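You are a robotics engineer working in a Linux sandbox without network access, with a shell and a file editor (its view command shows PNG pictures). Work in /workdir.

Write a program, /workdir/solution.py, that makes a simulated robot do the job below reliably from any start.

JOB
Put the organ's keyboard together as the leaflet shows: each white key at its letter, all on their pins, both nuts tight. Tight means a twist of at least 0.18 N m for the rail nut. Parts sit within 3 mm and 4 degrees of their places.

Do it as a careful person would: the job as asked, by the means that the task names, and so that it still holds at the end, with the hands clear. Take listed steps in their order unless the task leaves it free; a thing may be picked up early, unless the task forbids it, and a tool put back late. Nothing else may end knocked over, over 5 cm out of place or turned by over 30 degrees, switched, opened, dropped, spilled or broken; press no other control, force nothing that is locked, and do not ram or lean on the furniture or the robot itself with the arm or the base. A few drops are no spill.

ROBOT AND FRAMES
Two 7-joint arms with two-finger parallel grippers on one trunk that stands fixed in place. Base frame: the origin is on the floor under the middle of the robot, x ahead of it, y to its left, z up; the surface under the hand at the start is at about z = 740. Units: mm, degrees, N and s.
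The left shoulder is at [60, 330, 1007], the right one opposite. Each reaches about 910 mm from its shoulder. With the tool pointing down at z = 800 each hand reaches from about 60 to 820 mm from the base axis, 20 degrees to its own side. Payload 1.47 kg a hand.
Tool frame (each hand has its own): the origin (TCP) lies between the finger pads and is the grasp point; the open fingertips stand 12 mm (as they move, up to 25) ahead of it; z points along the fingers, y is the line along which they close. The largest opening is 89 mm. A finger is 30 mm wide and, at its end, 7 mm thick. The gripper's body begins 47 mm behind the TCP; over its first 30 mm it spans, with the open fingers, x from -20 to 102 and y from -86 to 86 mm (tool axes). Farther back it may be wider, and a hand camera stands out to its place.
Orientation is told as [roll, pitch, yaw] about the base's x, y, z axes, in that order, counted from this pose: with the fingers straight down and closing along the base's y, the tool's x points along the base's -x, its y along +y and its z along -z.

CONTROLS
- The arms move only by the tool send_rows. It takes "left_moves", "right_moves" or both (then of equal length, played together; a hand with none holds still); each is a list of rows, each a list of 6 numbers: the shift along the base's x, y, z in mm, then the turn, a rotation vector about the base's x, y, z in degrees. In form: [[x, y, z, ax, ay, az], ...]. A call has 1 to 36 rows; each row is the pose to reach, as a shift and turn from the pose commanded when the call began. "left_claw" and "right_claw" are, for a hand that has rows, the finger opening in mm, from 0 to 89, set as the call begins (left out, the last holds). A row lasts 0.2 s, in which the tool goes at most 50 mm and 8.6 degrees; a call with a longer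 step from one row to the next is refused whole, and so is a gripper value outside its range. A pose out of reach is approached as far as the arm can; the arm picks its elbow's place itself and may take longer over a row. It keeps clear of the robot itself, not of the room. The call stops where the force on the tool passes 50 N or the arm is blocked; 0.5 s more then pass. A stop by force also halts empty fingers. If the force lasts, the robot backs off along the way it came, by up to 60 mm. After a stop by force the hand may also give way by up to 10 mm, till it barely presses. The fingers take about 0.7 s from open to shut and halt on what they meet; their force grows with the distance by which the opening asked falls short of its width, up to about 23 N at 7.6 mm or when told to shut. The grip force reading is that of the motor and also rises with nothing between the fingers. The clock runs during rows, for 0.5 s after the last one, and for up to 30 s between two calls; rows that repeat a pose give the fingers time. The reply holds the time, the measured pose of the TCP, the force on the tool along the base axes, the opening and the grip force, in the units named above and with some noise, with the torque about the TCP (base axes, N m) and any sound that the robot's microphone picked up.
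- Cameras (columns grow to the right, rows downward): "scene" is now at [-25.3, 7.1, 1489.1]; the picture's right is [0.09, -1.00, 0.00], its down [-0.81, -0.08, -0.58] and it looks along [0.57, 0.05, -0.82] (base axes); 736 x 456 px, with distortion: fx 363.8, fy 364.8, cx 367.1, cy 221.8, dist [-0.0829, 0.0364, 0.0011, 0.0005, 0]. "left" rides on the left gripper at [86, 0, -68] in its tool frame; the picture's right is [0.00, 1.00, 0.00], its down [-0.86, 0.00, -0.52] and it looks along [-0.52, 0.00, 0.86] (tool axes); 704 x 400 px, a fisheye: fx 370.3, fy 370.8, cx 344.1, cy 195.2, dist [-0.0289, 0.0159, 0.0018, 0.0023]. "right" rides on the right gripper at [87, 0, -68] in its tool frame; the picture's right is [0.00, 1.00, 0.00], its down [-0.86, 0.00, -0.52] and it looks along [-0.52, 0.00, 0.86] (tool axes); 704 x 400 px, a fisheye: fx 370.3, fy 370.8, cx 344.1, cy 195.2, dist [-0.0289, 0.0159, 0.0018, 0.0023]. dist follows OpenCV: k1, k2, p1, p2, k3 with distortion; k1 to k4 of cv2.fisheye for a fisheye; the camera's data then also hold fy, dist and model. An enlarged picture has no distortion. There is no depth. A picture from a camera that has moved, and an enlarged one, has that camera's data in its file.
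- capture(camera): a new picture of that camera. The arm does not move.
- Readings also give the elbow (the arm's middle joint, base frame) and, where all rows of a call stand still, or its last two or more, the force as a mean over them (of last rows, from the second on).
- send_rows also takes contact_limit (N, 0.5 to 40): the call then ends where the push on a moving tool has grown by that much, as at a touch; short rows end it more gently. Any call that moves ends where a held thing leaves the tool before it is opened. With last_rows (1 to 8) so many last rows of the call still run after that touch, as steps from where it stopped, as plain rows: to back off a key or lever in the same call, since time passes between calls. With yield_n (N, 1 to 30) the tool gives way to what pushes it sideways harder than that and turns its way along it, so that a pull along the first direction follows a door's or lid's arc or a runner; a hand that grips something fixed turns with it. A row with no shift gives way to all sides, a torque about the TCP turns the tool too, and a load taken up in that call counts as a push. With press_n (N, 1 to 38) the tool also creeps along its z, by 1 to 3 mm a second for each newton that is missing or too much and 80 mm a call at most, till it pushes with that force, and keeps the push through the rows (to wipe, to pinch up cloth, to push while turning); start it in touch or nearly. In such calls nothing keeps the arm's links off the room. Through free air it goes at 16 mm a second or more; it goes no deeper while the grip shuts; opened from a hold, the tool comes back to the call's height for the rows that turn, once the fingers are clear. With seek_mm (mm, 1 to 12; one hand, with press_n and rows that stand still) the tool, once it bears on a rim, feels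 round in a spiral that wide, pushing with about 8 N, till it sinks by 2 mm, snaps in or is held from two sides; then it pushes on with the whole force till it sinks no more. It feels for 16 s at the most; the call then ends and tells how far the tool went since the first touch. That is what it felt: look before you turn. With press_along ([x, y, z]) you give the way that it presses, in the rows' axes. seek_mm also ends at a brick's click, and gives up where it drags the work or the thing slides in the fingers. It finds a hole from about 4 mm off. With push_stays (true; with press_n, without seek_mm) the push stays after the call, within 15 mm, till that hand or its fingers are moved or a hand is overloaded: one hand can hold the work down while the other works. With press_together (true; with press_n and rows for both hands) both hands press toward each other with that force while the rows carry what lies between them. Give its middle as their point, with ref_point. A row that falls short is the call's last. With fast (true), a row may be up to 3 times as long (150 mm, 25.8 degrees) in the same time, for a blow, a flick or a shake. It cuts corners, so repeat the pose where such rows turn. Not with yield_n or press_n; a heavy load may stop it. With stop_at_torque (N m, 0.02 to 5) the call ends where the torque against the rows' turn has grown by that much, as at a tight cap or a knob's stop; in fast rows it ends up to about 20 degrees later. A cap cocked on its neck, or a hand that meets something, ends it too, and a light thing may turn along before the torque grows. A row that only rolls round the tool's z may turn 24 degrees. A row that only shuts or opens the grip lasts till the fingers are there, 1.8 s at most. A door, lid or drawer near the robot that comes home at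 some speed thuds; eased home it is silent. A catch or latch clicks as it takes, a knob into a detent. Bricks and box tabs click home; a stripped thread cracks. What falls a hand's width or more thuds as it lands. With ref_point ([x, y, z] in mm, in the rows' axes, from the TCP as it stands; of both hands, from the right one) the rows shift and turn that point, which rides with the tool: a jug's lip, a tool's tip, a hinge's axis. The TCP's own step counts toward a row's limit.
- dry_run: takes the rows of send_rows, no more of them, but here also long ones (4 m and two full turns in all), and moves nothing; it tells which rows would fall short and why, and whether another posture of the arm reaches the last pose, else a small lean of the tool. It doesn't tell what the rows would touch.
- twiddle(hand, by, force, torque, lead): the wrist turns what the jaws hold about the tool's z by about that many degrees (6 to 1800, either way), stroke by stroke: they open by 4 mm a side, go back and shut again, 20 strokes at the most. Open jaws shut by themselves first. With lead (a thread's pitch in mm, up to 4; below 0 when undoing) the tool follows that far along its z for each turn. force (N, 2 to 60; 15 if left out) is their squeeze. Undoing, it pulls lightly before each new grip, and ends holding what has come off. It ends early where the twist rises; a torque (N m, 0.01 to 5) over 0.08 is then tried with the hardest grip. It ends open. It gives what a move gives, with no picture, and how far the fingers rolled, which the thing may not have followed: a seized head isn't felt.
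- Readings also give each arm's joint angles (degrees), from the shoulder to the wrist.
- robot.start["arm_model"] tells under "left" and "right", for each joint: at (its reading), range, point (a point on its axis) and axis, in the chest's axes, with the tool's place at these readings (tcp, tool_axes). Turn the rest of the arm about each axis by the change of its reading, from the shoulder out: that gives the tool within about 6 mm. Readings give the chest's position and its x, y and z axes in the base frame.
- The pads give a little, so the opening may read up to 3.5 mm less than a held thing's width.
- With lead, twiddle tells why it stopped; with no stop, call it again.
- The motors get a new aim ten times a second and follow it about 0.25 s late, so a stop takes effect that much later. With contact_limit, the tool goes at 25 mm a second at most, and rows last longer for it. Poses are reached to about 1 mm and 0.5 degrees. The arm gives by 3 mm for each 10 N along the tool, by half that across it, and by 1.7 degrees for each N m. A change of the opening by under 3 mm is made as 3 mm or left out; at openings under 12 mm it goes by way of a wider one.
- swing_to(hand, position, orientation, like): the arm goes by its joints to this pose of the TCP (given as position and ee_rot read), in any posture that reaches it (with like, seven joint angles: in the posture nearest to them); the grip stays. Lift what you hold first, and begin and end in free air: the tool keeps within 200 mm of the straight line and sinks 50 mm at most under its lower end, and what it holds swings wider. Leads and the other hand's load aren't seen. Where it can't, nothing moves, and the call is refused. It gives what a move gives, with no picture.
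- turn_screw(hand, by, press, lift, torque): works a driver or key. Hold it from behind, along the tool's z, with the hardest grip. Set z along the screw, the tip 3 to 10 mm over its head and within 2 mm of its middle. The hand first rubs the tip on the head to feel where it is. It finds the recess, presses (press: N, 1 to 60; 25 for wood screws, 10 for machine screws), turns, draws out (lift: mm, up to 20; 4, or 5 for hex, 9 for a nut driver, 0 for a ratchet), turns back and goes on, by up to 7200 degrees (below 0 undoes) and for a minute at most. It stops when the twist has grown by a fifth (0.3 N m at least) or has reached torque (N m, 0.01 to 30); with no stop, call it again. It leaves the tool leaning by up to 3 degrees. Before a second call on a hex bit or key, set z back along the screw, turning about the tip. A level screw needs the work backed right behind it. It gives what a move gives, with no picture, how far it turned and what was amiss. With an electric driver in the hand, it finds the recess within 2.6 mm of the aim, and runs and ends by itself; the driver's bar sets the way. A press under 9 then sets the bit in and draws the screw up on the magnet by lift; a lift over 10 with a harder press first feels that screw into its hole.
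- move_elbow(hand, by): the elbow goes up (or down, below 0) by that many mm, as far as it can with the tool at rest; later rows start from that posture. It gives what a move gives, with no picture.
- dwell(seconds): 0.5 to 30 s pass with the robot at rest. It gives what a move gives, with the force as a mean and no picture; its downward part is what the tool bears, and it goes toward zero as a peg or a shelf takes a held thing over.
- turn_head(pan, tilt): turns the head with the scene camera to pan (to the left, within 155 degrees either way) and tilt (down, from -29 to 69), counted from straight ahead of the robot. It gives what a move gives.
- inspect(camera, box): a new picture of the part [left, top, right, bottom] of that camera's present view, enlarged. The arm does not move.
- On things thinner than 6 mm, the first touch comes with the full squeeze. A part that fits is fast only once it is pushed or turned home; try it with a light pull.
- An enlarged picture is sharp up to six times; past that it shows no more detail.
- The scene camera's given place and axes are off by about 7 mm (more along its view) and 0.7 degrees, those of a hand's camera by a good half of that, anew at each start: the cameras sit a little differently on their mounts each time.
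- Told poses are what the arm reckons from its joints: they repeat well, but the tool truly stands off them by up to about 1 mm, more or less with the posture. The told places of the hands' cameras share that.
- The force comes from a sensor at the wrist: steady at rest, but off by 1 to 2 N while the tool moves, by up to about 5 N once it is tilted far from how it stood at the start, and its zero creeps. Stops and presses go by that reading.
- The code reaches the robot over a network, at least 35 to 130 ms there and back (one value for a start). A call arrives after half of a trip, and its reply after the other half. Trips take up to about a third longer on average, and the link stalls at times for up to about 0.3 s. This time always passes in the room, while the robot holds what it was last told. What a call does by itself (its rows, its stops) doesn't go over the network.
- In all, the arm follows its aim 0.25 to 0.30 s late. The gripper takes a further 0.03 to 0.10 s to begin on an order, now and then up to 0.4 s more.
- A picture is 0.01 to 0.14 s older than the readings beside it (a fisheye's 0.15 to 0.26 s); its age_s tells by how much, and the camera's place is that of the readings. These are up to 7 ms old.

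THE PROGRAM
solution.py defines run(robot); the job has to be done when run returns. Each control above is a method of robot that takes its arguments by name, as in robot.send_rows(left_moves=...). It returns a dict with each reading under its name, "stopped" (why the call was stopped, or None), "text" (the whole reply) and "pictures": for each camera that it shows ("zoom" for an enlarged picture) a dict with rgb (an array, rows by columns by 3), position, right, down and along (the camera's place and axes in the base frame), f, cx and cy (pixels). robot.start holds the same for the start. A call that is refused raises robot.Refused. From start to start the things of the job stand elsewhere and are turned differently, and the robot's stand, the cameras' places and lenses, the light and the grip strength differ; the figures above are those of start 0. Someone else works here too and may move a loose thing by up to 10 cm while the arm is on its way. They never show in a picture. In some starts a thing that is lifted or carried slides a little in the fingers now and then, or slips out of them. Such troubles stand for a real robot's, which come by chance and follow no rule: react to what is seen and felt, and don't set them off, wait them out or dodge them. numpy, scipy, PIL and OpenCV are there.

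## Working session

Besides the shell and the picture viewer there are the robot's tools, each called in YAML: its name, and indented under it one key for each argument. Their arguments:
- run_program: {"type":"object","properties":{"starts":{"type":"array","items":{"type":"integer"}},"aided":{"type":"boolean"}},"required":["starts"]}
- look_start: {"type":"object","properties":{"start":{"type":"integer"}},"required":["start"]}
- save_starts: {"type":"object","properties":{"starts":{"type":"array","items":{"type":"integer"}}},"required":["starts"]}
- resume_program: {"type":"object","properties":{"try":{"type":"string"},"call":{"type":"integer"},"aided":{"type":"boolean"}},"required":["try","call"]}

Start 0 reads:
t: 0.0
left_position: [485.4, 64.2, 1038.7]
left_ee_rot: [0.0, 0.0, 0.0]
left_force: [0.0, 0.0, 0.0]
left_moment: [0.0, 0.0, 0.0]
left_gripper_width: 88.8
left_grip_force: 0.1
left_joint angles: [12.4, 4.6, 20.5, 100.0, -1.7, 75.7, -146.8]
left_elbow: [127.0, 296.1, 1295.2]
right_position: [464.5, -474.8, 1034.0]
right_ee_rot: [0.0, -0.1, 0.0]
right_force: [0.0, 0.0, 0.0]
right_moment: [0.0, 0.0, 0.0]
right_gripper_width: 88.8
right_grip_force: 0.1
right_joint angles: [-65.9, -13.2, 41.9, 116.1, 9.2, 74.0, 152.6]
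right_elbow: [79.9, -288.9, 1300.9]
chest position: [0.0, -0.0, 1007.1]
chest axes: [[1.0, -0.0004, 0.0], [0.0004, 1.0, 0.0], [0.0, 0.0, 1.0]]
head pan, tilt: [5.3, 54.8]
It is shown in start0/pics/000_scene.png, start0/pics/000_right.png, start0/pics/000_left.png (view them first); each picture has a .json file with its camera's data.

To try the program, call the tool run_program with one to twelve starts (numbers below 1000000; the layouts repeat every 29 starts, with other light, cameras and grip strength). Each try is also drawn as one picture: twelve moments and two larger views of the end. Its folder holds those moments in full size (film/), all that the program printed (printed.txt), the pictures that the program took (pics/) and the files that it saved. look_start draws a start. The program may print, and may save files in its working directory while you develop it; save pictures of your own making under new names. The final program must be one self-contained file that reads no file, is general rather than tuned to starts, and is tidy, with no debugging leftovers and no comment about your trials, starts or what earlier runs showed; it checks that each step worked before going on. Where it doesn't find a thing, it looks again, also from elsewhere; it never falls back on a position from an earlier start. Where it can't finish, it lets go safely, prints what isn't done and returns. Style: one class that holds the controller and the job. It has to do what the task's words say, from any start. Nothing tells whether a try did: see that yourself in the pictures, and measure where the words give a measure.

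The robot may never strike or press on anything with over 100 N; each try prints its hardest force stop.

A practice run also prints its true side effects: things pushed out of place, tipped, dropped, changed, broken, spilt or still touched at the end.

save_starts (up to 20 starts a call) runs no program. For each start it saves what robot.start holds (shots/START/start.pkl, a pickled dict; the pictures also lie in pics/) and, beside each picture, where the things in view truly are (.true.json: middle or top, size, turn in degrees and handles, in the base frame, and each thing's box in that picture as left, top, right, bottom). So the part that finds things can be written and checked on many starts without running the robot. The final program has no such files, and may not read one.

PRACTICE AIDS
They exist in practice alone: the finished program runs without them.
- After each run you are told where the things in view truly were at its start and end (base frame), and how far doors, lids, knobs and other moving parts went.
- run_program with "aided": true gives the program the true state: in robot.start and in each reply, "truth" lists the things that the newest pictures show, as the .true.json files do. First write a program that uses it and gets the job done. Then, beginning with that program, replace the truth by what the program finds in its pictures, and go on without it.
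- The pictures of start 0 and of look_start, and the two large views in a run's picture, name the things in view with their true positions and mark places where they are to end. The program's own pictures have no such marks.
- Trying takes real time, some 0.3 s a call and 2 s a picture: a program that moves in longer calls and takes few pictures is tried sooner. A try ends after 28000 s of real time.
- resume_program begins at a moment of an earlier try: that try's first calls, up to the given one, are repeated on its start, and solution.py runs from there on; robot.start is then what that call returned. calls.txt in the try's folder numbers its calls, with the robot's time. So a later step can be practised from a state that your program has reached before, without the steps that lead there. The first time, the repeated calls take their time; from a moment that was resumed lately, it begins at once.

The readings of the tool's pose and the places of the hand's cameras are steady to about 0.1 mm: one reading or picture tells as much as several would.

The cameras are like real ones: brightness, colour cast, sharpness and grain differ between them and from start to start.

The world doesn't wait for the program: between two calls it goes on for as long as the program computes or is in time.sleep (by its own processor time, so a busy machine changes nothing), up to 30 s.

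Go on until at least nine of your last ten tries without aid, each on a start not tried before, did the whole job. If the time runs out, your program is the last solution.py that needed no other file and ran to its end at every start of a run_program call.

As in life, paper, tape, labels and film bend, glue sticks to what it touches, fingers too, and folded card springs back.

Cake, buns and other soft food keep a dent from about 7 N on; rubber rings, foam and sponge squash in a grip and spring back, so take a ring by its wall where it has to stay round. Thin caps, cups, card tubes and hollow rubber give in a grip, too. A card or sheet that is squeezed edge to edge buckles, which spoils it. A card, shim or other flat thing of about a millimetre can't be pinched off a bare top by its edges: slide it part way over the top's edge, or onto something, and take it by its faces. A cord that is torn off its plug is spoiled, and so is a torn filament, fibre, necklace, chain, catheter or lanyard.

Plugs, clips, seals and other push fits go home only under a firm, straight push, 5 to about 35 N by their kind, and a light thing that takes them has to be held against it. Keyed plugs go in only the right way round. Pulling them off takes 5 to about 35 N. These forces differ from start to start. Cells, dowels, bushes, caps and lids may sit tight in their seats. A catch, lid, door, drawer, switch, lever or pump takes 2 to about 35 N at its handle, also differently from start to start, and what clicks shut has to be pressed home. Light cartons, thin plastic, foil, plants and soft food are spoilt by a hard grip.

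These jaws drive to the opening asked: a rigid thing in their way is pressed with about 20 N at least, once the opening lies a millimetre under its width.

```bash
cd /workdir; ls -laR . | head -50; cat start0/pics/*.json; nproc; free -g; python3 -V
```

```text
.:
total 16
drwxr-xr-x  4 agent agent 4096 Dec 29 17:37 .
drwxr-xr-x 22 root  root  4096 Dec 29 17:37 ..
drwxr-xr-x  2 agent agent 4096 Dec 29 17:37 pics
drwxr-xr-x  3 agent agent 4096 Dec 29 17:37 start0

./pics:
total 8
drwxr-xr-x 2 agent agent 4096 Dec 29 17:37 .
drwxr-xr-x 4 agent agent 4096 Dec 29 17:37 ..

./start0:
total 12
drwxr-xr-x 3 agent agent 4096 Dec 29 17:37 .
drwxr-xr-x 4 agent agent 4096 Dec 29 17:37 ..
drwxr-xr-x 2 agent agent 4096 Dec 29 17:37 pics

./start0/pics:
total 1332
drwxr-xr-x 2 agent agent   4096 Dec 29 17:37 .
drwxr-xr-x 3 agent agent   4096 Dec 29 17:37 ..
-rw-r--r-- 1 agent agent    268 Jan  1  1970 000_left.json
-rw-r--r-- 1 agent agent 407236 Jan  1  1970 000_left.png
-rw-r--r-- 1 agent agent    272 Jan  1  1970 000_right.json
-rw-r--r-- 1 agent agent 410987 Jan  1  1970 000_right.png
-rw-r--r-- 1 agent agent    272 Jan  1  1970 000_scene.json
-rw-r--r-- 1 agent agent 516479 Jan  1  1970 000_scene.png
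{"position": [399.7, 64.9, 1107.1], "right": [0.0001, 1.0, -0.0011], "down": [0.8569, 0.0005, 0.5155], "along": [0.5154, -0.001, -0.8569], "f": 370.3, "cx": 344.1, "cy": 195.2, "fy": 370.8, "dist": [-0.0289, 0.0159, 0.0018, 0.0023], "model": "fisheye", "age_s": 0.181}{"position": [377.9, -475.6, 1101.7], "right": [-0.0003, 1.0, -0.0009], "down": [0.8557, 0.0006, 0.5173], "along": [0.5173, -0.0007, -0.8557], "f": 370.3, "cx": 344.1, "cy": 195.2, "fy": 370.8, "dist": [-0.0289, 0.0159, 0.0018, 0.0023], "model": "fisheye", "age_s": 0.232}{"position": [-25.3, 7.1, 1489.1], "right": [0.0923, -0.9957, 0.0], "down": [-0.8141, -0.0755, -0.5758], "along": [0.5733, 0.0531, -0.8176], "f": 363.8, "cx": 367.1, "cy": 221.8, "fy": 364.8, "dist": [-0.0829, 0.0364, 0.0011, 0.0005, 0], "model": "radial", "age_s": 0.118}2
               total        used        free      shared  buff/cache   available
Mem:               3           0           3           0           0           3
Swap:              0           0           0
Python 3.13.15
```

View /workdir/start0/pics/000_scene.png

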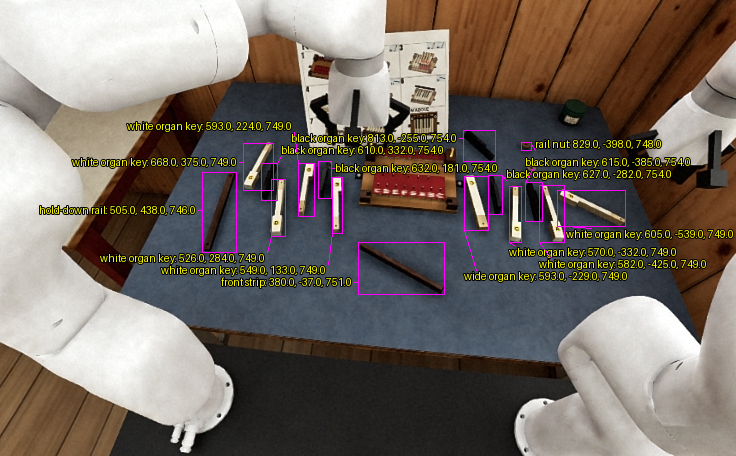

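View /workdir/start0/pics/000_right.png

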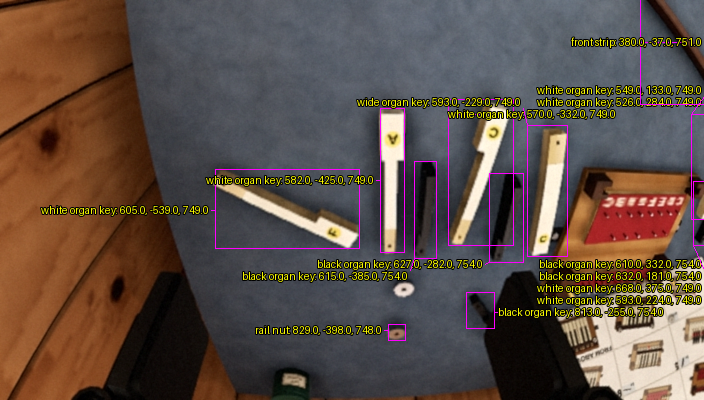

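View /workdir/start0/pics/000_left.png

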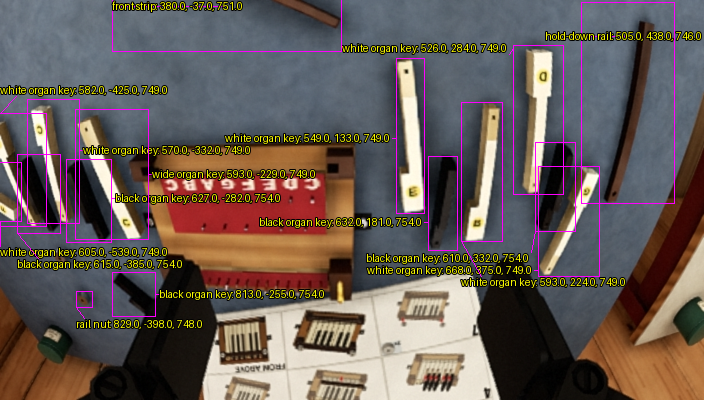

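save_starts:
  starts: [0,1,2,3,4,5,6,7,8,9,10,11,12,13,14,15,16,17,18,19]

```text
shots/0: start.pkl, pics/000_scene.true.json, pics/000_right.true.json, pics/000_left.true.json
shots/1: start.pkl, pics/000_scene.true.json, pics/000_right.true.json, pics/000_left.true.json
shots/2: start.pkl, pics/000_scene.true.json, pics/000_right.true.json, pics/000_left.true.json
shots/3: start.pkl, pics/000_scene.true.json, pics/000_right.true.json, pics/000_left.true.json
shots/4: start.pkl, pics/000_scene.true.json, pics/000_right.true.json, pics/000_left.true.json
shots/5: start.pkl, pics/000_scene.true.json, pics/000_right.true.json, pics/000_left.true.json
shots/6: start.pkl, pics/000_scene.true.json, pics/000_right.true.json, pics/000_left.true.json
shots/7: start.pkl, pics/000_scene.true.json, pics/000_right.true.json, pics/000_left.true.json
shots/8: start.pkl, pics/000_scene.true.json, pics/000_right.true.json, pics/000_left.true.json
shots/9: start.pkl, pics/000_scene.true.json, pics/000_right.true.json, pics/000_left.true.json
shots/10: start.pkl, pics/000_scene.true.json, pics/000_right.true.json, pics/000_left.true.json
shots/11: start.pkl, pics/000_scene.true.json, pics/000_right.true.json, pics/000_left.true.json
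shots/12: start.pkl, pics/000_scene.true.json, pics/000_right.true.json, pics/000_left.true.json
shots/13: start.pkl, pics/000_scene.true.json, pics/000_right.true.json, pics/000_left.true.json
shots/14: start.pkl, pics/000_scene.true.json, pics/000_right.true.json, pics/000_left.true.json
shots/15: start.pkl, pics/000_scene.true.json, pics/000_right.true.json, pics/000_left.true.json
shots/16: start.pkl, pics/000_scene.true.json, pics/000_right.true.json, pics/000_left.true.json
shots/17: start.pkl, pics/000_scene.true.json, pics/000_right.true.json, pics/000_left.true.json
shots/18: start.pkl, pics/000_scene.true.json, pics/000_right.true.json, pics/000_left.true.json
shots/19: start.pkl, pics/000_scene.true.json, pics/000_right.true.json, pics/000_left.true.json
```

look_start:
  start: 1

```text
t: 0.0
left_position: [373.4, 117.8, 1092.9]
left_ee_rot: [0.0, 0.0, 0.0]
left_force: [0.0, 0.0, 0.0]
left_moment: [0.0, 0.0, 0.0]
left_gripper_width: 88.8
left_grip_force: 0.1
left_joint angles: [52.5, -19.9, -14.9, 115.5, -5.1, 83.9, -141.0]
left_elbow: [39.1, 380.0, 1300.0]
right_position: [544.8, -346.5, 1013.9]
right_ee_rot: [0.0, -0.1, 0.1]
right_force: [0.0, 0.0, 0.0]
right_moment: [0.0, 0.0, 0.0]
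right_gripper_width: 88.8
right_grip_force: 0.0
right_joint angles: [-101.9, -25.9, 86.7, 106.4, 26.6, 76.5, 157.8]
right_elbow: [137.0, -218.1, 1272.0]
chest position: [0.0, -0.0, 1007.1]
chest axes: [[1.0, 0.0, 0.0], [0.0, 1.0, 0.0], [0.0, 0.0, 1.0]]
head pan, tilt: [7.0, 50.8]
pictures: runs/002_start1/pics/000_scene.png, runs/002_start1/pics/000_right.png, runs/002_start1/pics/000_left.png
```

```bash
cd /workdir; ls shots/0 shots/0/pics; python3 -c "
import json
for c in ['scene','left','right']:
    d=json.load(open(f'shots/0/pics/000_{c}.true.json'))
    print(c, type(d))
    for t in (d if isinstance(d,list) else d.items()): print(t)
import pickle
s=pickle.load(open('shots/0/start.pkl','rb'))
for k,v in s.items():
    if k!='pictures': print(k, repr(v)[:2500])
print({k:list(v.keys()) for k,v in s['pictures'].items()})
"; pip list 2>/dev/null
```

```text
shots/0:
pics
start.pkl

shots/0/pics:
000_left.json
000_left.png
000_left.true.json
000_right.json
000_right.png
000_right.true.json
000_scene.json
000_scene.png
000_scene.true.json
scene <class 'dict'>
('time_s', 0.0)
('things', [{'name': 'white organ key', 'centre': [570.0, -332.0, 749.0], 'size': [22.0, 169.0, 18.0], 'yaw': -99.0, 'tilt': 0, 'foot_top_z': [740.0, 758.0], 'box': [509, 186, 521, 242]}, {'name': 'black organ key', 'centre': [610.0, 332.0, 754.0], 'size': [12.0, 120.0, 29.0], 'yaw': -88.0, 'tilt': 0, 'foot_top_z': [740.0, 769.0], 'box': [261, 163, 277, 200]}, {'name': 'white organ key', 'centre': [526.0, 284.0, 749.0], 'size': [22.0, 169.0, 18.0], 'yaw': -81.0, 'tilt': 0, 'foot_top_z': [740.0, 758.0], 'box': [271, 179, 285, 236]}, {'name': 'black organ key', 'centre': [632.0, 181.0, 754.0], 'size': [12.0, 120.0, 29.0], 'yaw': -91.0, 'tilt': 0, 'foot_top_z': [740.0, 769.0], 'box': [318, 161, 331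, 198]}, {'name': 'white organ key', 'centre': [549.0, 133.0, 749.0], 'size': [22.0, 169.0, 18.0], 'yaw': 99.0, 'tilt': 0, 'foot_top_z': [740.0, 758.0], 'box': [332, 177, 342, 233]}, {'name': 'white organ key', 'centre': [605.0, -539.0, 749.0], 'size': [22.0, 169.0, 18.0], 'yaw': 150.0, 'tilt': 0, 'foot_top_z': [740.0, 758.0], 'box': [557, 190, 625, 226]}, {'name': 'black organ key', 'centre': [627.0, -282.0, 754.0], 'size': [12.0, 120.0, 29.0], 'yaw': -87.0, 'tilt': 0, 'foot_top_z': [740.0, 769.0], 'box': [488, 175, 502, 214]}, {'name': 'white organ key', 'centre': [668.0, 375.0, 749.0], 'size': [22.0, 169.0, 18.0], 'yaw': -96.0, 'tilt': 0, 'foot_top_z': [740.0, 758.0], 'box': [243, 143, 273, 190]}, {'name': 'black organ key', 'centre': [615.0, -385.0, 754.0], 'size': [12.0, 120.0, 29.0], 'yaw': -88.0, 'tilt': 0, 'foot_top_z': [740.0, 769.0], 'box': [525, 182, 542, 221]}, {'name': 'white organ key', 'centre': [582.0, -425.0, 749.0], 'size': [22.0, 169.0, 18.0], 'yaw': -87.0, 'tilt': 0, 'foot_top_z': [740.0, 758.0], 'box': [539, 185, 564, 242]}, {'name': 'black organ key', 'centre': [813.0, -255.0, 754.0], 'size': [12.0, 120.0, 29.0], 'yaw': 127.0, 'tilt': 0, 'foot_top_z': [740.0, 769.0], 'box': [463, 130, 495, 161]}, {'name': 'white organ key', 'centre': [593.0, 224.0, 749.0], 'size': [22.0, 169.0, 18.0], 'yaw': 94.0, 'tilt': 0, 'foot_top_z': [740.0, 758.0], 'box': [298, 163, 314, 216]}, {'name': 'wide organ key', 'centre': [593.0, -229.0, 749.0], 'size': [22.0, 169.0, 18.0], 'yaw': 98.0, 'tilt': 0, 'foot_top_z': [740.0, 758.0], 'box': [464, 176, 488, 230]}, {'name': 'front strip', 'centre': [380.0, -37.0, 751.0], 'size': [220.0, 10.0, 22.0], 'yaw': -117.0, 'tilt': 0, 'foot_top_z': [740.0, 762.0], 'box': [358, 242, 444, 294]}, {'name': 'hold-down rail', 'centre': [505.0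, 438.0, 746.0], 'size': [252.0, 18.0, 12.0], 'yaw': 4.0, 'tilt': 0, 'foot_top_z': [740.0, 752.0], 'box': [202, 172, 236, 252]}, {'name': 'rail nut', 'centre': [829.0, -398.0, 748.0], 'size': [25.0, 25.0, 16.0], 'yaw': -107.0, 'tilt': 0, 'foot_top_z': [740.0, 756.0], 'box': [521, 142, 531, 150]}])
left <class 'dict'>
('time_s', 0.0)
('things', [{'name': 'white organ key', 'centre': [570.0, -332.0, 749.0], 'size': [22.0, 169.0, 18.0], 'yaw': -99.0, 'tilt': 0, 'foot_top_z': [740.0, 758.0], 'box': [27, 99, 79, 223]}, {'name': 'black organ key', 'centre': [610.0, 332.0, 754.0], 'size': [12.0, 120.0, 29.0], 'yaw': -88.0, 'tilt': 0, 'foot_top_z': [740.0, 769.0], 'box': [535, 142, 575, 231]}, {'name': 'white organ key', 'centre': [526.0, 284.0, 749.0], 'size': [22.0, 169.0, 18.0], 'yaw': -81.0, 'tilt': 0, 'foot_top_z': [740.0, 758.0], 'box': [513, 45, 563, 194]}, {'name': 'black organ key', 'centre': [632.0, 181.0, 754.0], 'size': [12.0, 120.0, 29.0], 'yaw': -91.0, 'tilt': 0, 'foot_top_z': [740.0, 769.0], 'box': [428, 156, 457, 250]}, {'name': 'white organ key', 'centre': [549.0, 133.0, 749.0], 'size': [22.0, 169.0, 18.0], 'yaw': 99.0, 'tilt': 0, 'foot_top_z': [740.0, 758.0], 'box': [396, 58, 424, 213]}, {'name': 'white organ key', 'centre': [605.0, -539.0, 749.0], 'size': [22.0, 169.0, 18.0], 'yaw': 150.0, 'tilt': 0, 'foot_top_z': [740.0, 758.0], 'box': [-48, 162, 21, 221]}, {'name': 'black organ key', 'centre': [627.0, -282.0, 754.0], 'size': [12.0, 120.0, 29.0], 'yaw': -87.0, 'tilt': 0, 'foot_top_z': [740.0, 769.0], 'box': [66, 159, 111, 242]}, {'name': 'white organ key', 'centre': [668.0, 375.0, 749.0], 'size': [22.0, 169.0, 18.0], 'yaw': -96.0, 'tilt': 0, 'foot_top_z': [740.0, 758.0], 'box': [538, 166, 599, 276]}, {'name': 'black organ key', 'centre': [615.0, -385.0, 754.0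], 'size': [12.0, 120.0, 29.0], 'yaw': -88.0, 'tilt': 0, 'foot_top_z': [740.0, 769.0], 'box': [17, 154, 60, 233]}, {'name': 'white organ key', 'centre': [582.0, -425.0, 749.0], 'size': [22.0, 169.0, 18.0], 'yaw': -87.0, 'tilt': 0, 'foot_top_z': [740.0, 758.0], 'box': [-14, 113, 46, 226]}, {'name': 'black organ key', 'centre': [813.0, -255.0, 754.0], 'size': [12.0, 120.0, 29.0], 'yaw': 127.0, 'tilt': 0, 'foot_top_z': [740.0, 769.0], 'box': [112, 272, 155, 316]}, {'name': 'white organ key', 'centre': [593.0, 224.0, 749.0], 'size': [22.0, 169.0, 18.0], 'yaw': 94.0, 'tilt': 0, 'foot_top_z': [740.0, 758.0], 'box': [461, 102, 502, 241]}, {'name': 'wide organ key', 'centre': [593.0, -229.0, 749.0], 'size': [22.0, 169.0, 18.0], 'yaw': 98.0, 'tilt': 0, 'foot_top_z': [740.0, 758.0], 'box': [75, 109, 148, 239]}, {'name': 'front strip', 'centre': [380.0, -37.0, 751.0], 'size': [220.0, 10.0, 22.0], 'yaw': -117.0, 'tilt': 0, 'foot_top_z': [740.0, 762.0], 'box': [112, -85, 341, 51]}, {'name': 'hold-down rail', 'centre': [505.0, 438.0, 746.0], 'size': [252.0, 18.0, 12.0], 'yaw': 4.0, 'tilt': 0, 'foot_top_z': [740.0, 752.0], 'box': [581, 2, 674, 203]}, {'name': 'rail nut', 'centre': [829.0, -398.0, 748.0], 'size': [25.0, 25.0, 16.0], 'yaw': -107.0, 'tilt': 0, 'foot_top_z': [740.0, 756.0], 'box': [76, 291, 92, 307]}])
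right <class 'dict'>
('time_s', 0.0)
('things', [{'name': 'white organ key', 'centre': [570.0, -332.0, 749.0], 'size': [22.0, 169.0, 18.0], 'yaw': -99.0, 'tilt': 0, 'foot_top_z': [740.0, 758.0], 'box': [448, 99, 513, 245]}, {'name': 'black organ key', 'centre': [610.0, 332.0, 754.0], 'size': [12.0, 120.0, 29.0], 'yaw': -88.0, 'tilt': 0, 'foot_top_z': [740.0, 769.0], 'box': [734, 172, 764, 230]}, {'name': 'white organ key', 'centre': [526.0, 284.0, 749.0], 'size': [22.0, 169.0, 18.0], 'yaw': -81.0, 'tilt': 0, 'foot_top_z': [740.0, 758.0], 'box': [736, 129, 764, 206]}, {'name': 'black organ key', 'centre': [632.0, 181.0, 754.0], 'size': [12.0, 120.0, 29.0], 'yaw': -91.0, 'tilt': 0, 'foot_top_z': [740.0, 769.0], 'box': [693, 181, 733, 245]}, {'name': 'white organ key', 'centre': [549.0, 133.0, 749.0], 'size': [22.0, 169.0, 18.0], 'yaw': 99.0, 'tilt': 0, 'foot_top_z': [740.0, 758.0], 'box': [691, 114, 741, 219]}, {'name': 'white organ key', 'centre': [605.0, -539.0, 749.0], 'size': [22.0, 169.0, 18.0], 'yaw': 150.0, 'tilt': 0, 'foot_top_z': [740.0, 758.0], 'box': [215, 169, 359, 248]}, {'name': 'black organ key', 'centre': [627.0, -282.0, 754.0], 'size': [12.0, 120.0, 29.0], 'yaw': -87.0, 'tilt': 0, 'foot_top_z': [740.0, 769.0], 'box': [489, 173, 523, 262]}, {'name': 'white organ key', 'centre': [668.0, 375.0, 749.0], 'size': [22.0, 169.0, 18.0], 'yaw': -96.0, 'tilt': 0, 'foot_top_z': [740.0, 758.0], 'box': [724, 197, 764, 261]}, {'name': 'black organ key', 'centre': [615.0, -385.0, 754.0], 'size': [12.0, 120.0, 29.0], 'yaw': -88.0, 'tilt': 0, 'foot_top_z': [740.0, 769.0], 'box': [414, 161, 436, 258]}, {'name': 'white organ key', 'centre': [582.0, -425.0, 749.0], 'size': [22.0, 169.0, 18.0], 'yaw': -87.0, 'tilt': 0, 'foot_top_z': [740.0, 758.0], 'box': [380, 108, 404, 252]},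 {'name': 'black organ key', 'centre': [813.0, -255.0, 754.0], 'size': [12.0, 120.0, 29.0], 'yaw': 127.0, 'tilt': 0, 'foot_top_z': [740.0, 769.0], 'box': [466, 292, 494, 328]}, {'name': 'white organ key', 'centre': [593.0, 224.0, 749.0], 'size': [22.0, 169.0, 18.0], 'yaw': 94.0, 'tilt': 0, 'foot_top_z': [740.0, 758.0], 'box': [708, 146, 753, 237]}, {'name': 'wide organ key', 'centre': [593.0, -229.0, 749.0], 'size': [22.0, 169.0, 18.0], 'yaw': 98.0, 'tilt': 0, 'foot_top_z': [740.0, 758.0], 'box': [527, 125, 567, 256]}, {'name': 'front strip', 'centre': [380.0, -37.0, 751.0], 'size': [220.0, 10.0, 22.0], 'yaw': -117.0, 'tilt': 0, 'foot_top_z': [740.0, 762.0], 'box': [640, -15, 727, 104]}, {'name': 'hold-down rail', 'centre': [505.0, 438.0, 746.0], 'size': [252.0, 18.0, 12.0], 'yaw': 4.0, 'tilt': 0, 'foot_top_z': [740.0, 752.0]}, {'name': 'rail nut', 'centre': [829.0, -398.0, 748.0], 'size': [25.0, 25.0, 16.0], 'yaw': -107.0, 'tilt': 0, 'foot_top_z': [740.0, 756.0], 'box': [388, 324, 405, 340]}])
stopped None
text 't: 0.0\nleft_position: [485.4, 64.2, 1038.7]\nleft_ee_rot: [0.0, 0.0, 0.0]\nleft_force: [0.0, 0.0, 0.0]\nleft_moment: [0.0, 0.0, 0.0]\nleft_gripper_width: 88.8\nleft_grip_force: 0.1\nleft_joint angles: [12.4, 4.6, 20.5, 100.0, -1.7, 75.7, -146.8]\nleft_elbow: [127.0, 296.1, 1295.2]\nright_position: [464.5, -474.8, 1034.0]\nright_ee_rot: [0.0, -0.1, 0.0]\nright_force: [0.0, 0.0, 0.0]\nright_moment: [0.0, 0.0, 0.0]\nright_gripper_width: 88.8\nright_grip_force: 0.1\nright_joint angles: [-65.9, -13.2, 41.9, 116.1, 9.2, 74.0, 152.6]\nright_elbow: [79.9, -288.9, 1300.9]\nchest position: [0.0, -0.0, 1007.1]\nchest axes: [[1.0, -0.0004, 0.0], [0.0004, 1.0, 0.0], [0.0, 0.0, 1.0]]\nhead pan, tilt: [5.3, 54.8]'
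t 0.0
left_position [485.4, 64.2, 1038.7]
left_ee_rot [0.0, 0.0, 0.0]
left_force [0.0, 0.0, 0.0]
left_moment [0.0, 0.0, 0.0]
left_gripper_width 88.8
left_grip_force 0.1
left_joint angles [12.4, 4.6, 20.5, 100.0, -1.7, 75.7, -146.8]
left_elbow [127.0, 296.1, 1295.2]
right_position [464.5, -474.8, 1034.0]
right_ee_rot [0.0, -0.1, 0.0]
right_force [0.0, 0.0, 0.0]
right_moment [0.0, 0.0, 0.0]
right_gripper_width 88.8
right_grip_force 0.1
right_joint angles [-65.9, -13.2, 41.9, 116.1, 9.2, 74.0, 152.6]
right_elbow [79.9, -288.9, 1300.9]
chest position [0.0, -0.0, 1007.1]
chest axes [[1.0, -0.0004, 0.0], [0.0004, 1.0, 0.0], [0.0, 0.0, 1.0]]
head pan, tilt [5.3, 54.8]
arm_model {'left': {'at': [12.41, 4.62, 20.45, 99.98, -1.66, 75.73, -146.8], 'range': [[-175.0, 175.0], [-116.0, 118.0], [-175.0, 175.0], [-3.0, 181.0], [-175.0, 175.0], [-95.0, 178.0], [-175.0, 175.0]], 'point': [[60.0, 330.0, 0.0], [60.0, 330.0, 0.0], [83.1, 324.9, 292.0], [127.0, 296.5, 288.1], [421.9, 106.1, 278.5], [421.9, 106.1, 278.5], [485.5, 64.5, 181.5]], 'axis': [[0.0, 0.0, -1.0], [0.2149, 0.9766, 0.0], [-0.0787, 0.0173, -0.9967], [0.5415, 0.8402, -0.0282], [-0.8107, 0.5308, 0.2471], [0.5477, 0.8367, -0.0001], [0.0005, -0.0002, 1.0]], 'slides': [False, False, False, False, False, False, False], 'tcp': [485.4, 64.5, 31.7], 'tool_axes': [[-1.0, 0.0002, 0.0005], [0.0002, 1.0, 0.0002], [-0.0005, 0.0002, -1.0]]}, 'right': {'at': [-65.94, -13.19, 41.87, 116.07, 9.16, 73.96, 152.61], 'range': [[-175.0, 175.0], [-116.0, 118.0], [-175.0, 175.0], [-3.0, 181.0], [-175.0, 175.0], [-95.0, 178.0], [-175.0, 175.0]], 'point': [[60.0, -330.0, 0.0], [60.0, -330.0, 0.0], [32.7, -269.0, 285.3], [80.3, -289.4, 294.2], [397.0, -439.5, 273.5], [397.0, -439.5, 273.5], [464.7, -474.4, 176.6]], 'axis': [[0.0, 0.0, 1.0], [0.9131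, 0.4077, 0.0], [-0.093, 0.2084, 0.9736], [0.415, 0.897, -0.1523], [0.8539, -0.4418, -0.2752], [0.4597, 0.8881, 0.0007], [0.0013, 0.0001, -1.0]], 'slides': [False, False, False, False, False, False, False], 'tcp': [464.9, -474.4, 26.8], 'tool_axes': [[-1.0, -0.0003, -0.0013], [-0.0003, 1.0, 0.0001], [0.0013, 0.0001, -1.0]]}}
{'scene': ['position', 'right', 'down', 'along', 'f', 'cx', 'cy', 'fy', 'dist', 'model', 'age_s', 'rgb'], 'right': ['position', 'right', 'down', 'along', 'f', 'cx', 'cy', 'fy', 'dist', 'model', 'age_s', 'rgb'], 'left': ['position', 'right', 'down', 'along', 'f', 'cx', 'cy', 'fy', 'dist', 'model', 'age_s', 'rgb']}
```

View /workdir/runs/002_start1/pics/000_scene.png

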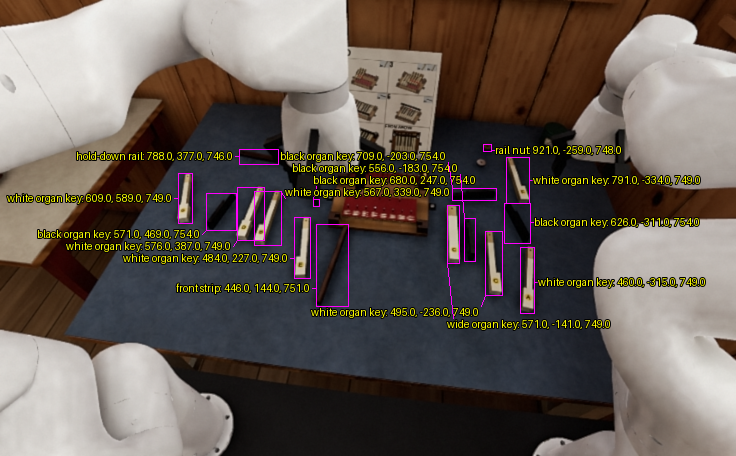

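```bash
cd /workdir; cat > solution.py <<'EOF'
import numpy as np
def run(robot):
    s = robot.start
    print(s.get('truth'))
    p = np.array(s['left_position'])
    d = np.array([400,380,1060.])-p
    n = 10
    r = robot.send_rows(left_moves=[list(d*(i+1)/n)+[0,0,0] for i in range(n)])
    print(r['text'], r.keys(), r['pictures'].keys())
    r = robot.capture(camera='scene')
    print(r['text'])
    for box in ([290,25,460,160],[295,25,380,95],[370,25,455,95],[295,85,380,155],[370,85,455,155],[345,135,475,225]):
        r = robot.inspect(camera='scene', box=box)
        print(r['text'], {k:v for k,v in r['pictures']['zoom'].items() if k!='rgb'}, r['pictures']['zoom']['rgb'].shape)
EOF
```

```text
(no output)
```

run_program:
  starts: [0]
  aided: true

```text
start 0: the program ran to its end; ended at 3 s after 8 calls; force stops 0; side effects: none; picture: runs/003_start0/film.png
truly, at the start (base frame, mm): white organ key middle [570.0, -332.0, 749.0], turned -99.0 degrees; black organ key middle [610.0, 332.0, 754.0], turned -88.0 degrees; white organ key middle [526.0, 284.0, 749.0], turned -81.0 degrees; black organ key middle [632.0, 181.0, 754.0], turned -91.0 degrees; white organ key middle [549.0, 133.0, 749.0], turned 99.0 degrees; white organ key middle [605.0, -539.0, 749.0], turned 150.0 degrees; black organ key middle [627.0, -282.0, 754.0], turned -87.0 degrees; white organ key middle [668.0, 375.0, 749.0], turned -96.0 degrees; black organ key middle [615.0, -385.0, 754.0], turned -88.0 degrees; white organ key middle [582.0, -425.0, 749.0], turned -87.0 degrees; black organ key middle [813.0, -255.0, 754.0], turned 127.0 degrees; white organ key middle [593.0, 224.0, 749.0], turned 94.0 degrees; wide organ key middle [593.0,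 -229.0, 749.0], turned 98.0 degrees; front strip middle [380.0, -37.0, 751.0], turned -117.0 degrees; hold-down rail middle [505.0, 438.0, 746.0], turned 4.0 degrees; rail nut middle [829.0, -398.0, 748.0], turned -107.0 degrees
truly, at the end (base frame, mm): white organ key middle [570.0, -332.0, 749.0], turned -99.0 degrees; black organ key middle [610.0, 332.0, 754.0], turned -88.0 degrees; white organ key middle [526.0, 284.0, 749.0], turned -81.0 degrees; black organ key middle [632.0, 181.0, 754.0], turned -91.0 degrees; white organ key middle [549.0, 133.0, 749.0], turned 99.0 degrees; white organ key middle [605.0, -539.0, 749.0], turned 150.0 degrees; black organ key middle [627.0, -282.0, 754.0], turned -87.0 degrees; white organ key middle [668.0, 375.0, 749.0], turned -96.0 degrees; black organ key middle [615.0, -385.0, 754.0], turned -88.0 degrees; white organ key middle [582.0, -425.0, 749.0], turned -87.0 degrees; black organ key middle [813.0, -255.0, 754.0], turned 127.0 degrees; white organ key middle [593.0, 224.0, 749.0], turned 94.0 degrees; wide organ key middle [593.0, -229.0, 749.0], turned 98.0 degrees; front strip middle [380.0, -37.0, 751.0], turned -117.0 degrees; hold-down rail middle [505.0, 438.0, 746.0], turned 4.0 degrees; rail nut middle [829.0, -398.0, 748.0], turned -107.0 degrees
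16.1, 9.2, 74.0, 152.6]
right_elbow: [79.9, -288.9, 1300.9]
left joints allow a turn about the tool's z of: [60.0, -360.0]
chest position: [0.0, -0.0, 1007.1]
chest axes: [[1.0, 0.0001, 0.0], [-0.0001, 1.0, 0.0001], [0.0, -0.0001, 1.0]]
head pan, tilt: [5.3, 54.8] dict_keys(['stopped', 'text', 't', 'left_position', 'left_ee_rot', 'left_force', 'left_moment', 'left_gripper_width', 'left_grip_force', 'left_joint angles', 'left_elbow', 'right_position', 'right_ee_rot', 'right_force', 'right_moment', 'right_gripper_width', 'right_grip_force', 'right_joint angles', 'right_elbow', "left joints allow a turn about the tool's z of", 'chest position', 'chest axes', 'head pan, tilt', 'truth', 'pictures']) dict_keys([])
taken
3.24 times; it has an f, cx and cy of its own {'position': array([ -25.4,    7.3, 1489.1]), 'right': array([ 9.280e-02, -9.957e-01,  1.000e-04]), 'down': array([-0.814 , -0.0759, -0.5758]), 'along': array([ 0.5734,  0.0534, -0.8176]), 'f': 1179.6, 'cx': 341.6, 'cy': 654.6, 'age_s': 0.108} (454, 736, 3)
6.16 times; it has an f, cx and cy of its own {'position': array([ -25.3,    7.1, 1489.1]), 'right': array([ 0.0928, -0.9957,  0.    ]), 'down': array([-0.8141, -0.0758, -0.5758]), 'along': array([ 0.5733,  0.0534, -0.8176]), 'f': 2241.3, 'cx': 555.6, 'cy': 1242.3, 'age_s': 0.101} (454, 736, 3)
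6.14 times; it has an f, cx and cy of its own {'position': array([ -25.3,    7.1, 1489.1]), 'right': array([ 0.0927, -0.9957,  0.    ]), 'down': array([-0.8141, -0.0758, -0.5758]), 'along': array([ 0.5733,  0.0534, -0.8176]), 'f': 2233.4, 'cx': 81.8, 'cy': 1238.9, 'age_s': 0.104} (454, 736, 3)
6.33 times; it has an f, cx and cy of its own {'position': array([ -25.4,    7.2, 1489.1]), 'right': array([ 0.0927, -0.9957,  0.    ]), 'down': array([-0.8141, -0.0758, -0.5758]), 'along': array([ 0.5733,  0.0534, -0.8176]), 'f': 2303.6, 'cx': 558.5, 'cy': 877.4, 'age_s': 0.107} (454, 736, 3)
6.32 times; it has an f, cx and cy of its own {'position': array([ -25.4,    7.1, 1489.1]), 'right': array([ 0.0927, -0.9957,  0.    ]), 'down': array([-0.8141, -0.0758, -0.5758]), 'along': array([ 0.5733,  0.0534, -0.8176]), 'f': 2298.1, 'cx': 76.9, 'cy': 876.4, 'age_s': 0.12} (454, 736, 3)
5.00 times; it has an f, cx and cy of its own {'position': array([ -25.3,    7.1, 1489.1]), 'right': array([ 0.0927, -0.9957,  0.    ]), 'down': array([-0.8141, -0.0758, -0.5758]), 'along': array([ 0.5733,  0.0534, -0.8176]), 'f': 1819.6, 'cx': 150.5, 'cy': 438.2, 'age_s': 0.1} (454, 736, 3)
```

```bash
cd /workdir; ls -R runs/003_start0; cat runs/003_start0/calls.txt; head -c 3000 runs/003_start0/printed.txt | tail -c 1200
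```

```text
runs/003_start0:
calls.txt
film
film.png
pics
printed.txt
solution.py

runs/003_start0/film:
00_0s.png
01_0s.png
02_0s.png
03_3s.png
04_3s.png
05_3s.png
06_3s.png
07_3s.png
08_3s.png
09_3s.png
10_3s.png
11_3s.png

runs/003_start0/pics:
000_left.json
000_left.png
000_right.json
000_right.png
000_scene.json
000_scene.png
002_scene.json
002_scene.png
003_zoom.json
003_zoom.png
004_zoom.json
004_zoom.png
005_zoom.json
005_zoom.png
006_zoom.json
006_zoom.png
007_zoom.json
007_zoom.png
008_zoom.json
008_zoom.png
1 2.6 s send_rows
2 2.7 s capture
3 2.7 s inspect
4 2.8 s inspect
5 2.9 s inspect
6 2.9 s inspect
7 3.0 s inspect
8 3.1 s inspect
, -229.0, 749.0], 'size': [22.0, 169.0, 18.0], 'yaw': 98.0, 'tilt': 0, 'foot_top_z': [740.0, 758.0]}, {'name': 'front strip', 'centre': [380.0, -37.0, 751.0], 'size': [220.0, 10.0, 22.0], 'yaw': -117.0, 'tilt': 0, 'foot_top_z': [740.0, 762.0]}, {'name': 'hold-down rail', 'centre': [505.0, 438.0, 746.0], 'size': [252.0, 18.0, 12.0], 'yaw': 4.0, 'tilt': 0, 'foot_top_z': [740.0, 752.0]}, {'name': 'rail nut', 'centre': [829.0, -398.0, 748.0], 'size': [25.0, 25.0, 16.0], 'yaw': -107.0, 'tilt': 0, 'foot_top_z': [740.0, 756.0]}]
t: 2.6
left_position: [400.0, 380.3, 1059.8]
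left_ee_rot: [-0.1, 0.0, -0.1]
left_force: [-0.2, -0.1, -0.4]
left_moment: [0.01, -0.03, 0.0]
left_gripper_width: 88.8
left_grip_force: 0.1
left_joint angles: [26.1, -30.3, -26.6, 126.5, -13.1, 81.4, -175.4]
left_elbow: [-26.1, 398.0, 1284.1]
right_position: [464.5, -474.8, 1033.8]
right_ee_rot: [0.0, -0.1, 0.0]
right_force: [0.2, -0.2, 0.2]
right_moment: [0.03, 0.03, -0.01]
right_gripper_width: 88.8
right_grip_force: 0.0
right_joint angles: [-65.9, -13.2, 41.8, 116.1, 9.2, 74.0, 152.6]
right_elbow: [79.9, -288.9, 1300.9]
left joints allow a turn about the tool's z of: [60.0, -360.0]
chest position: [0.0, -0.0, 1007.1]
```

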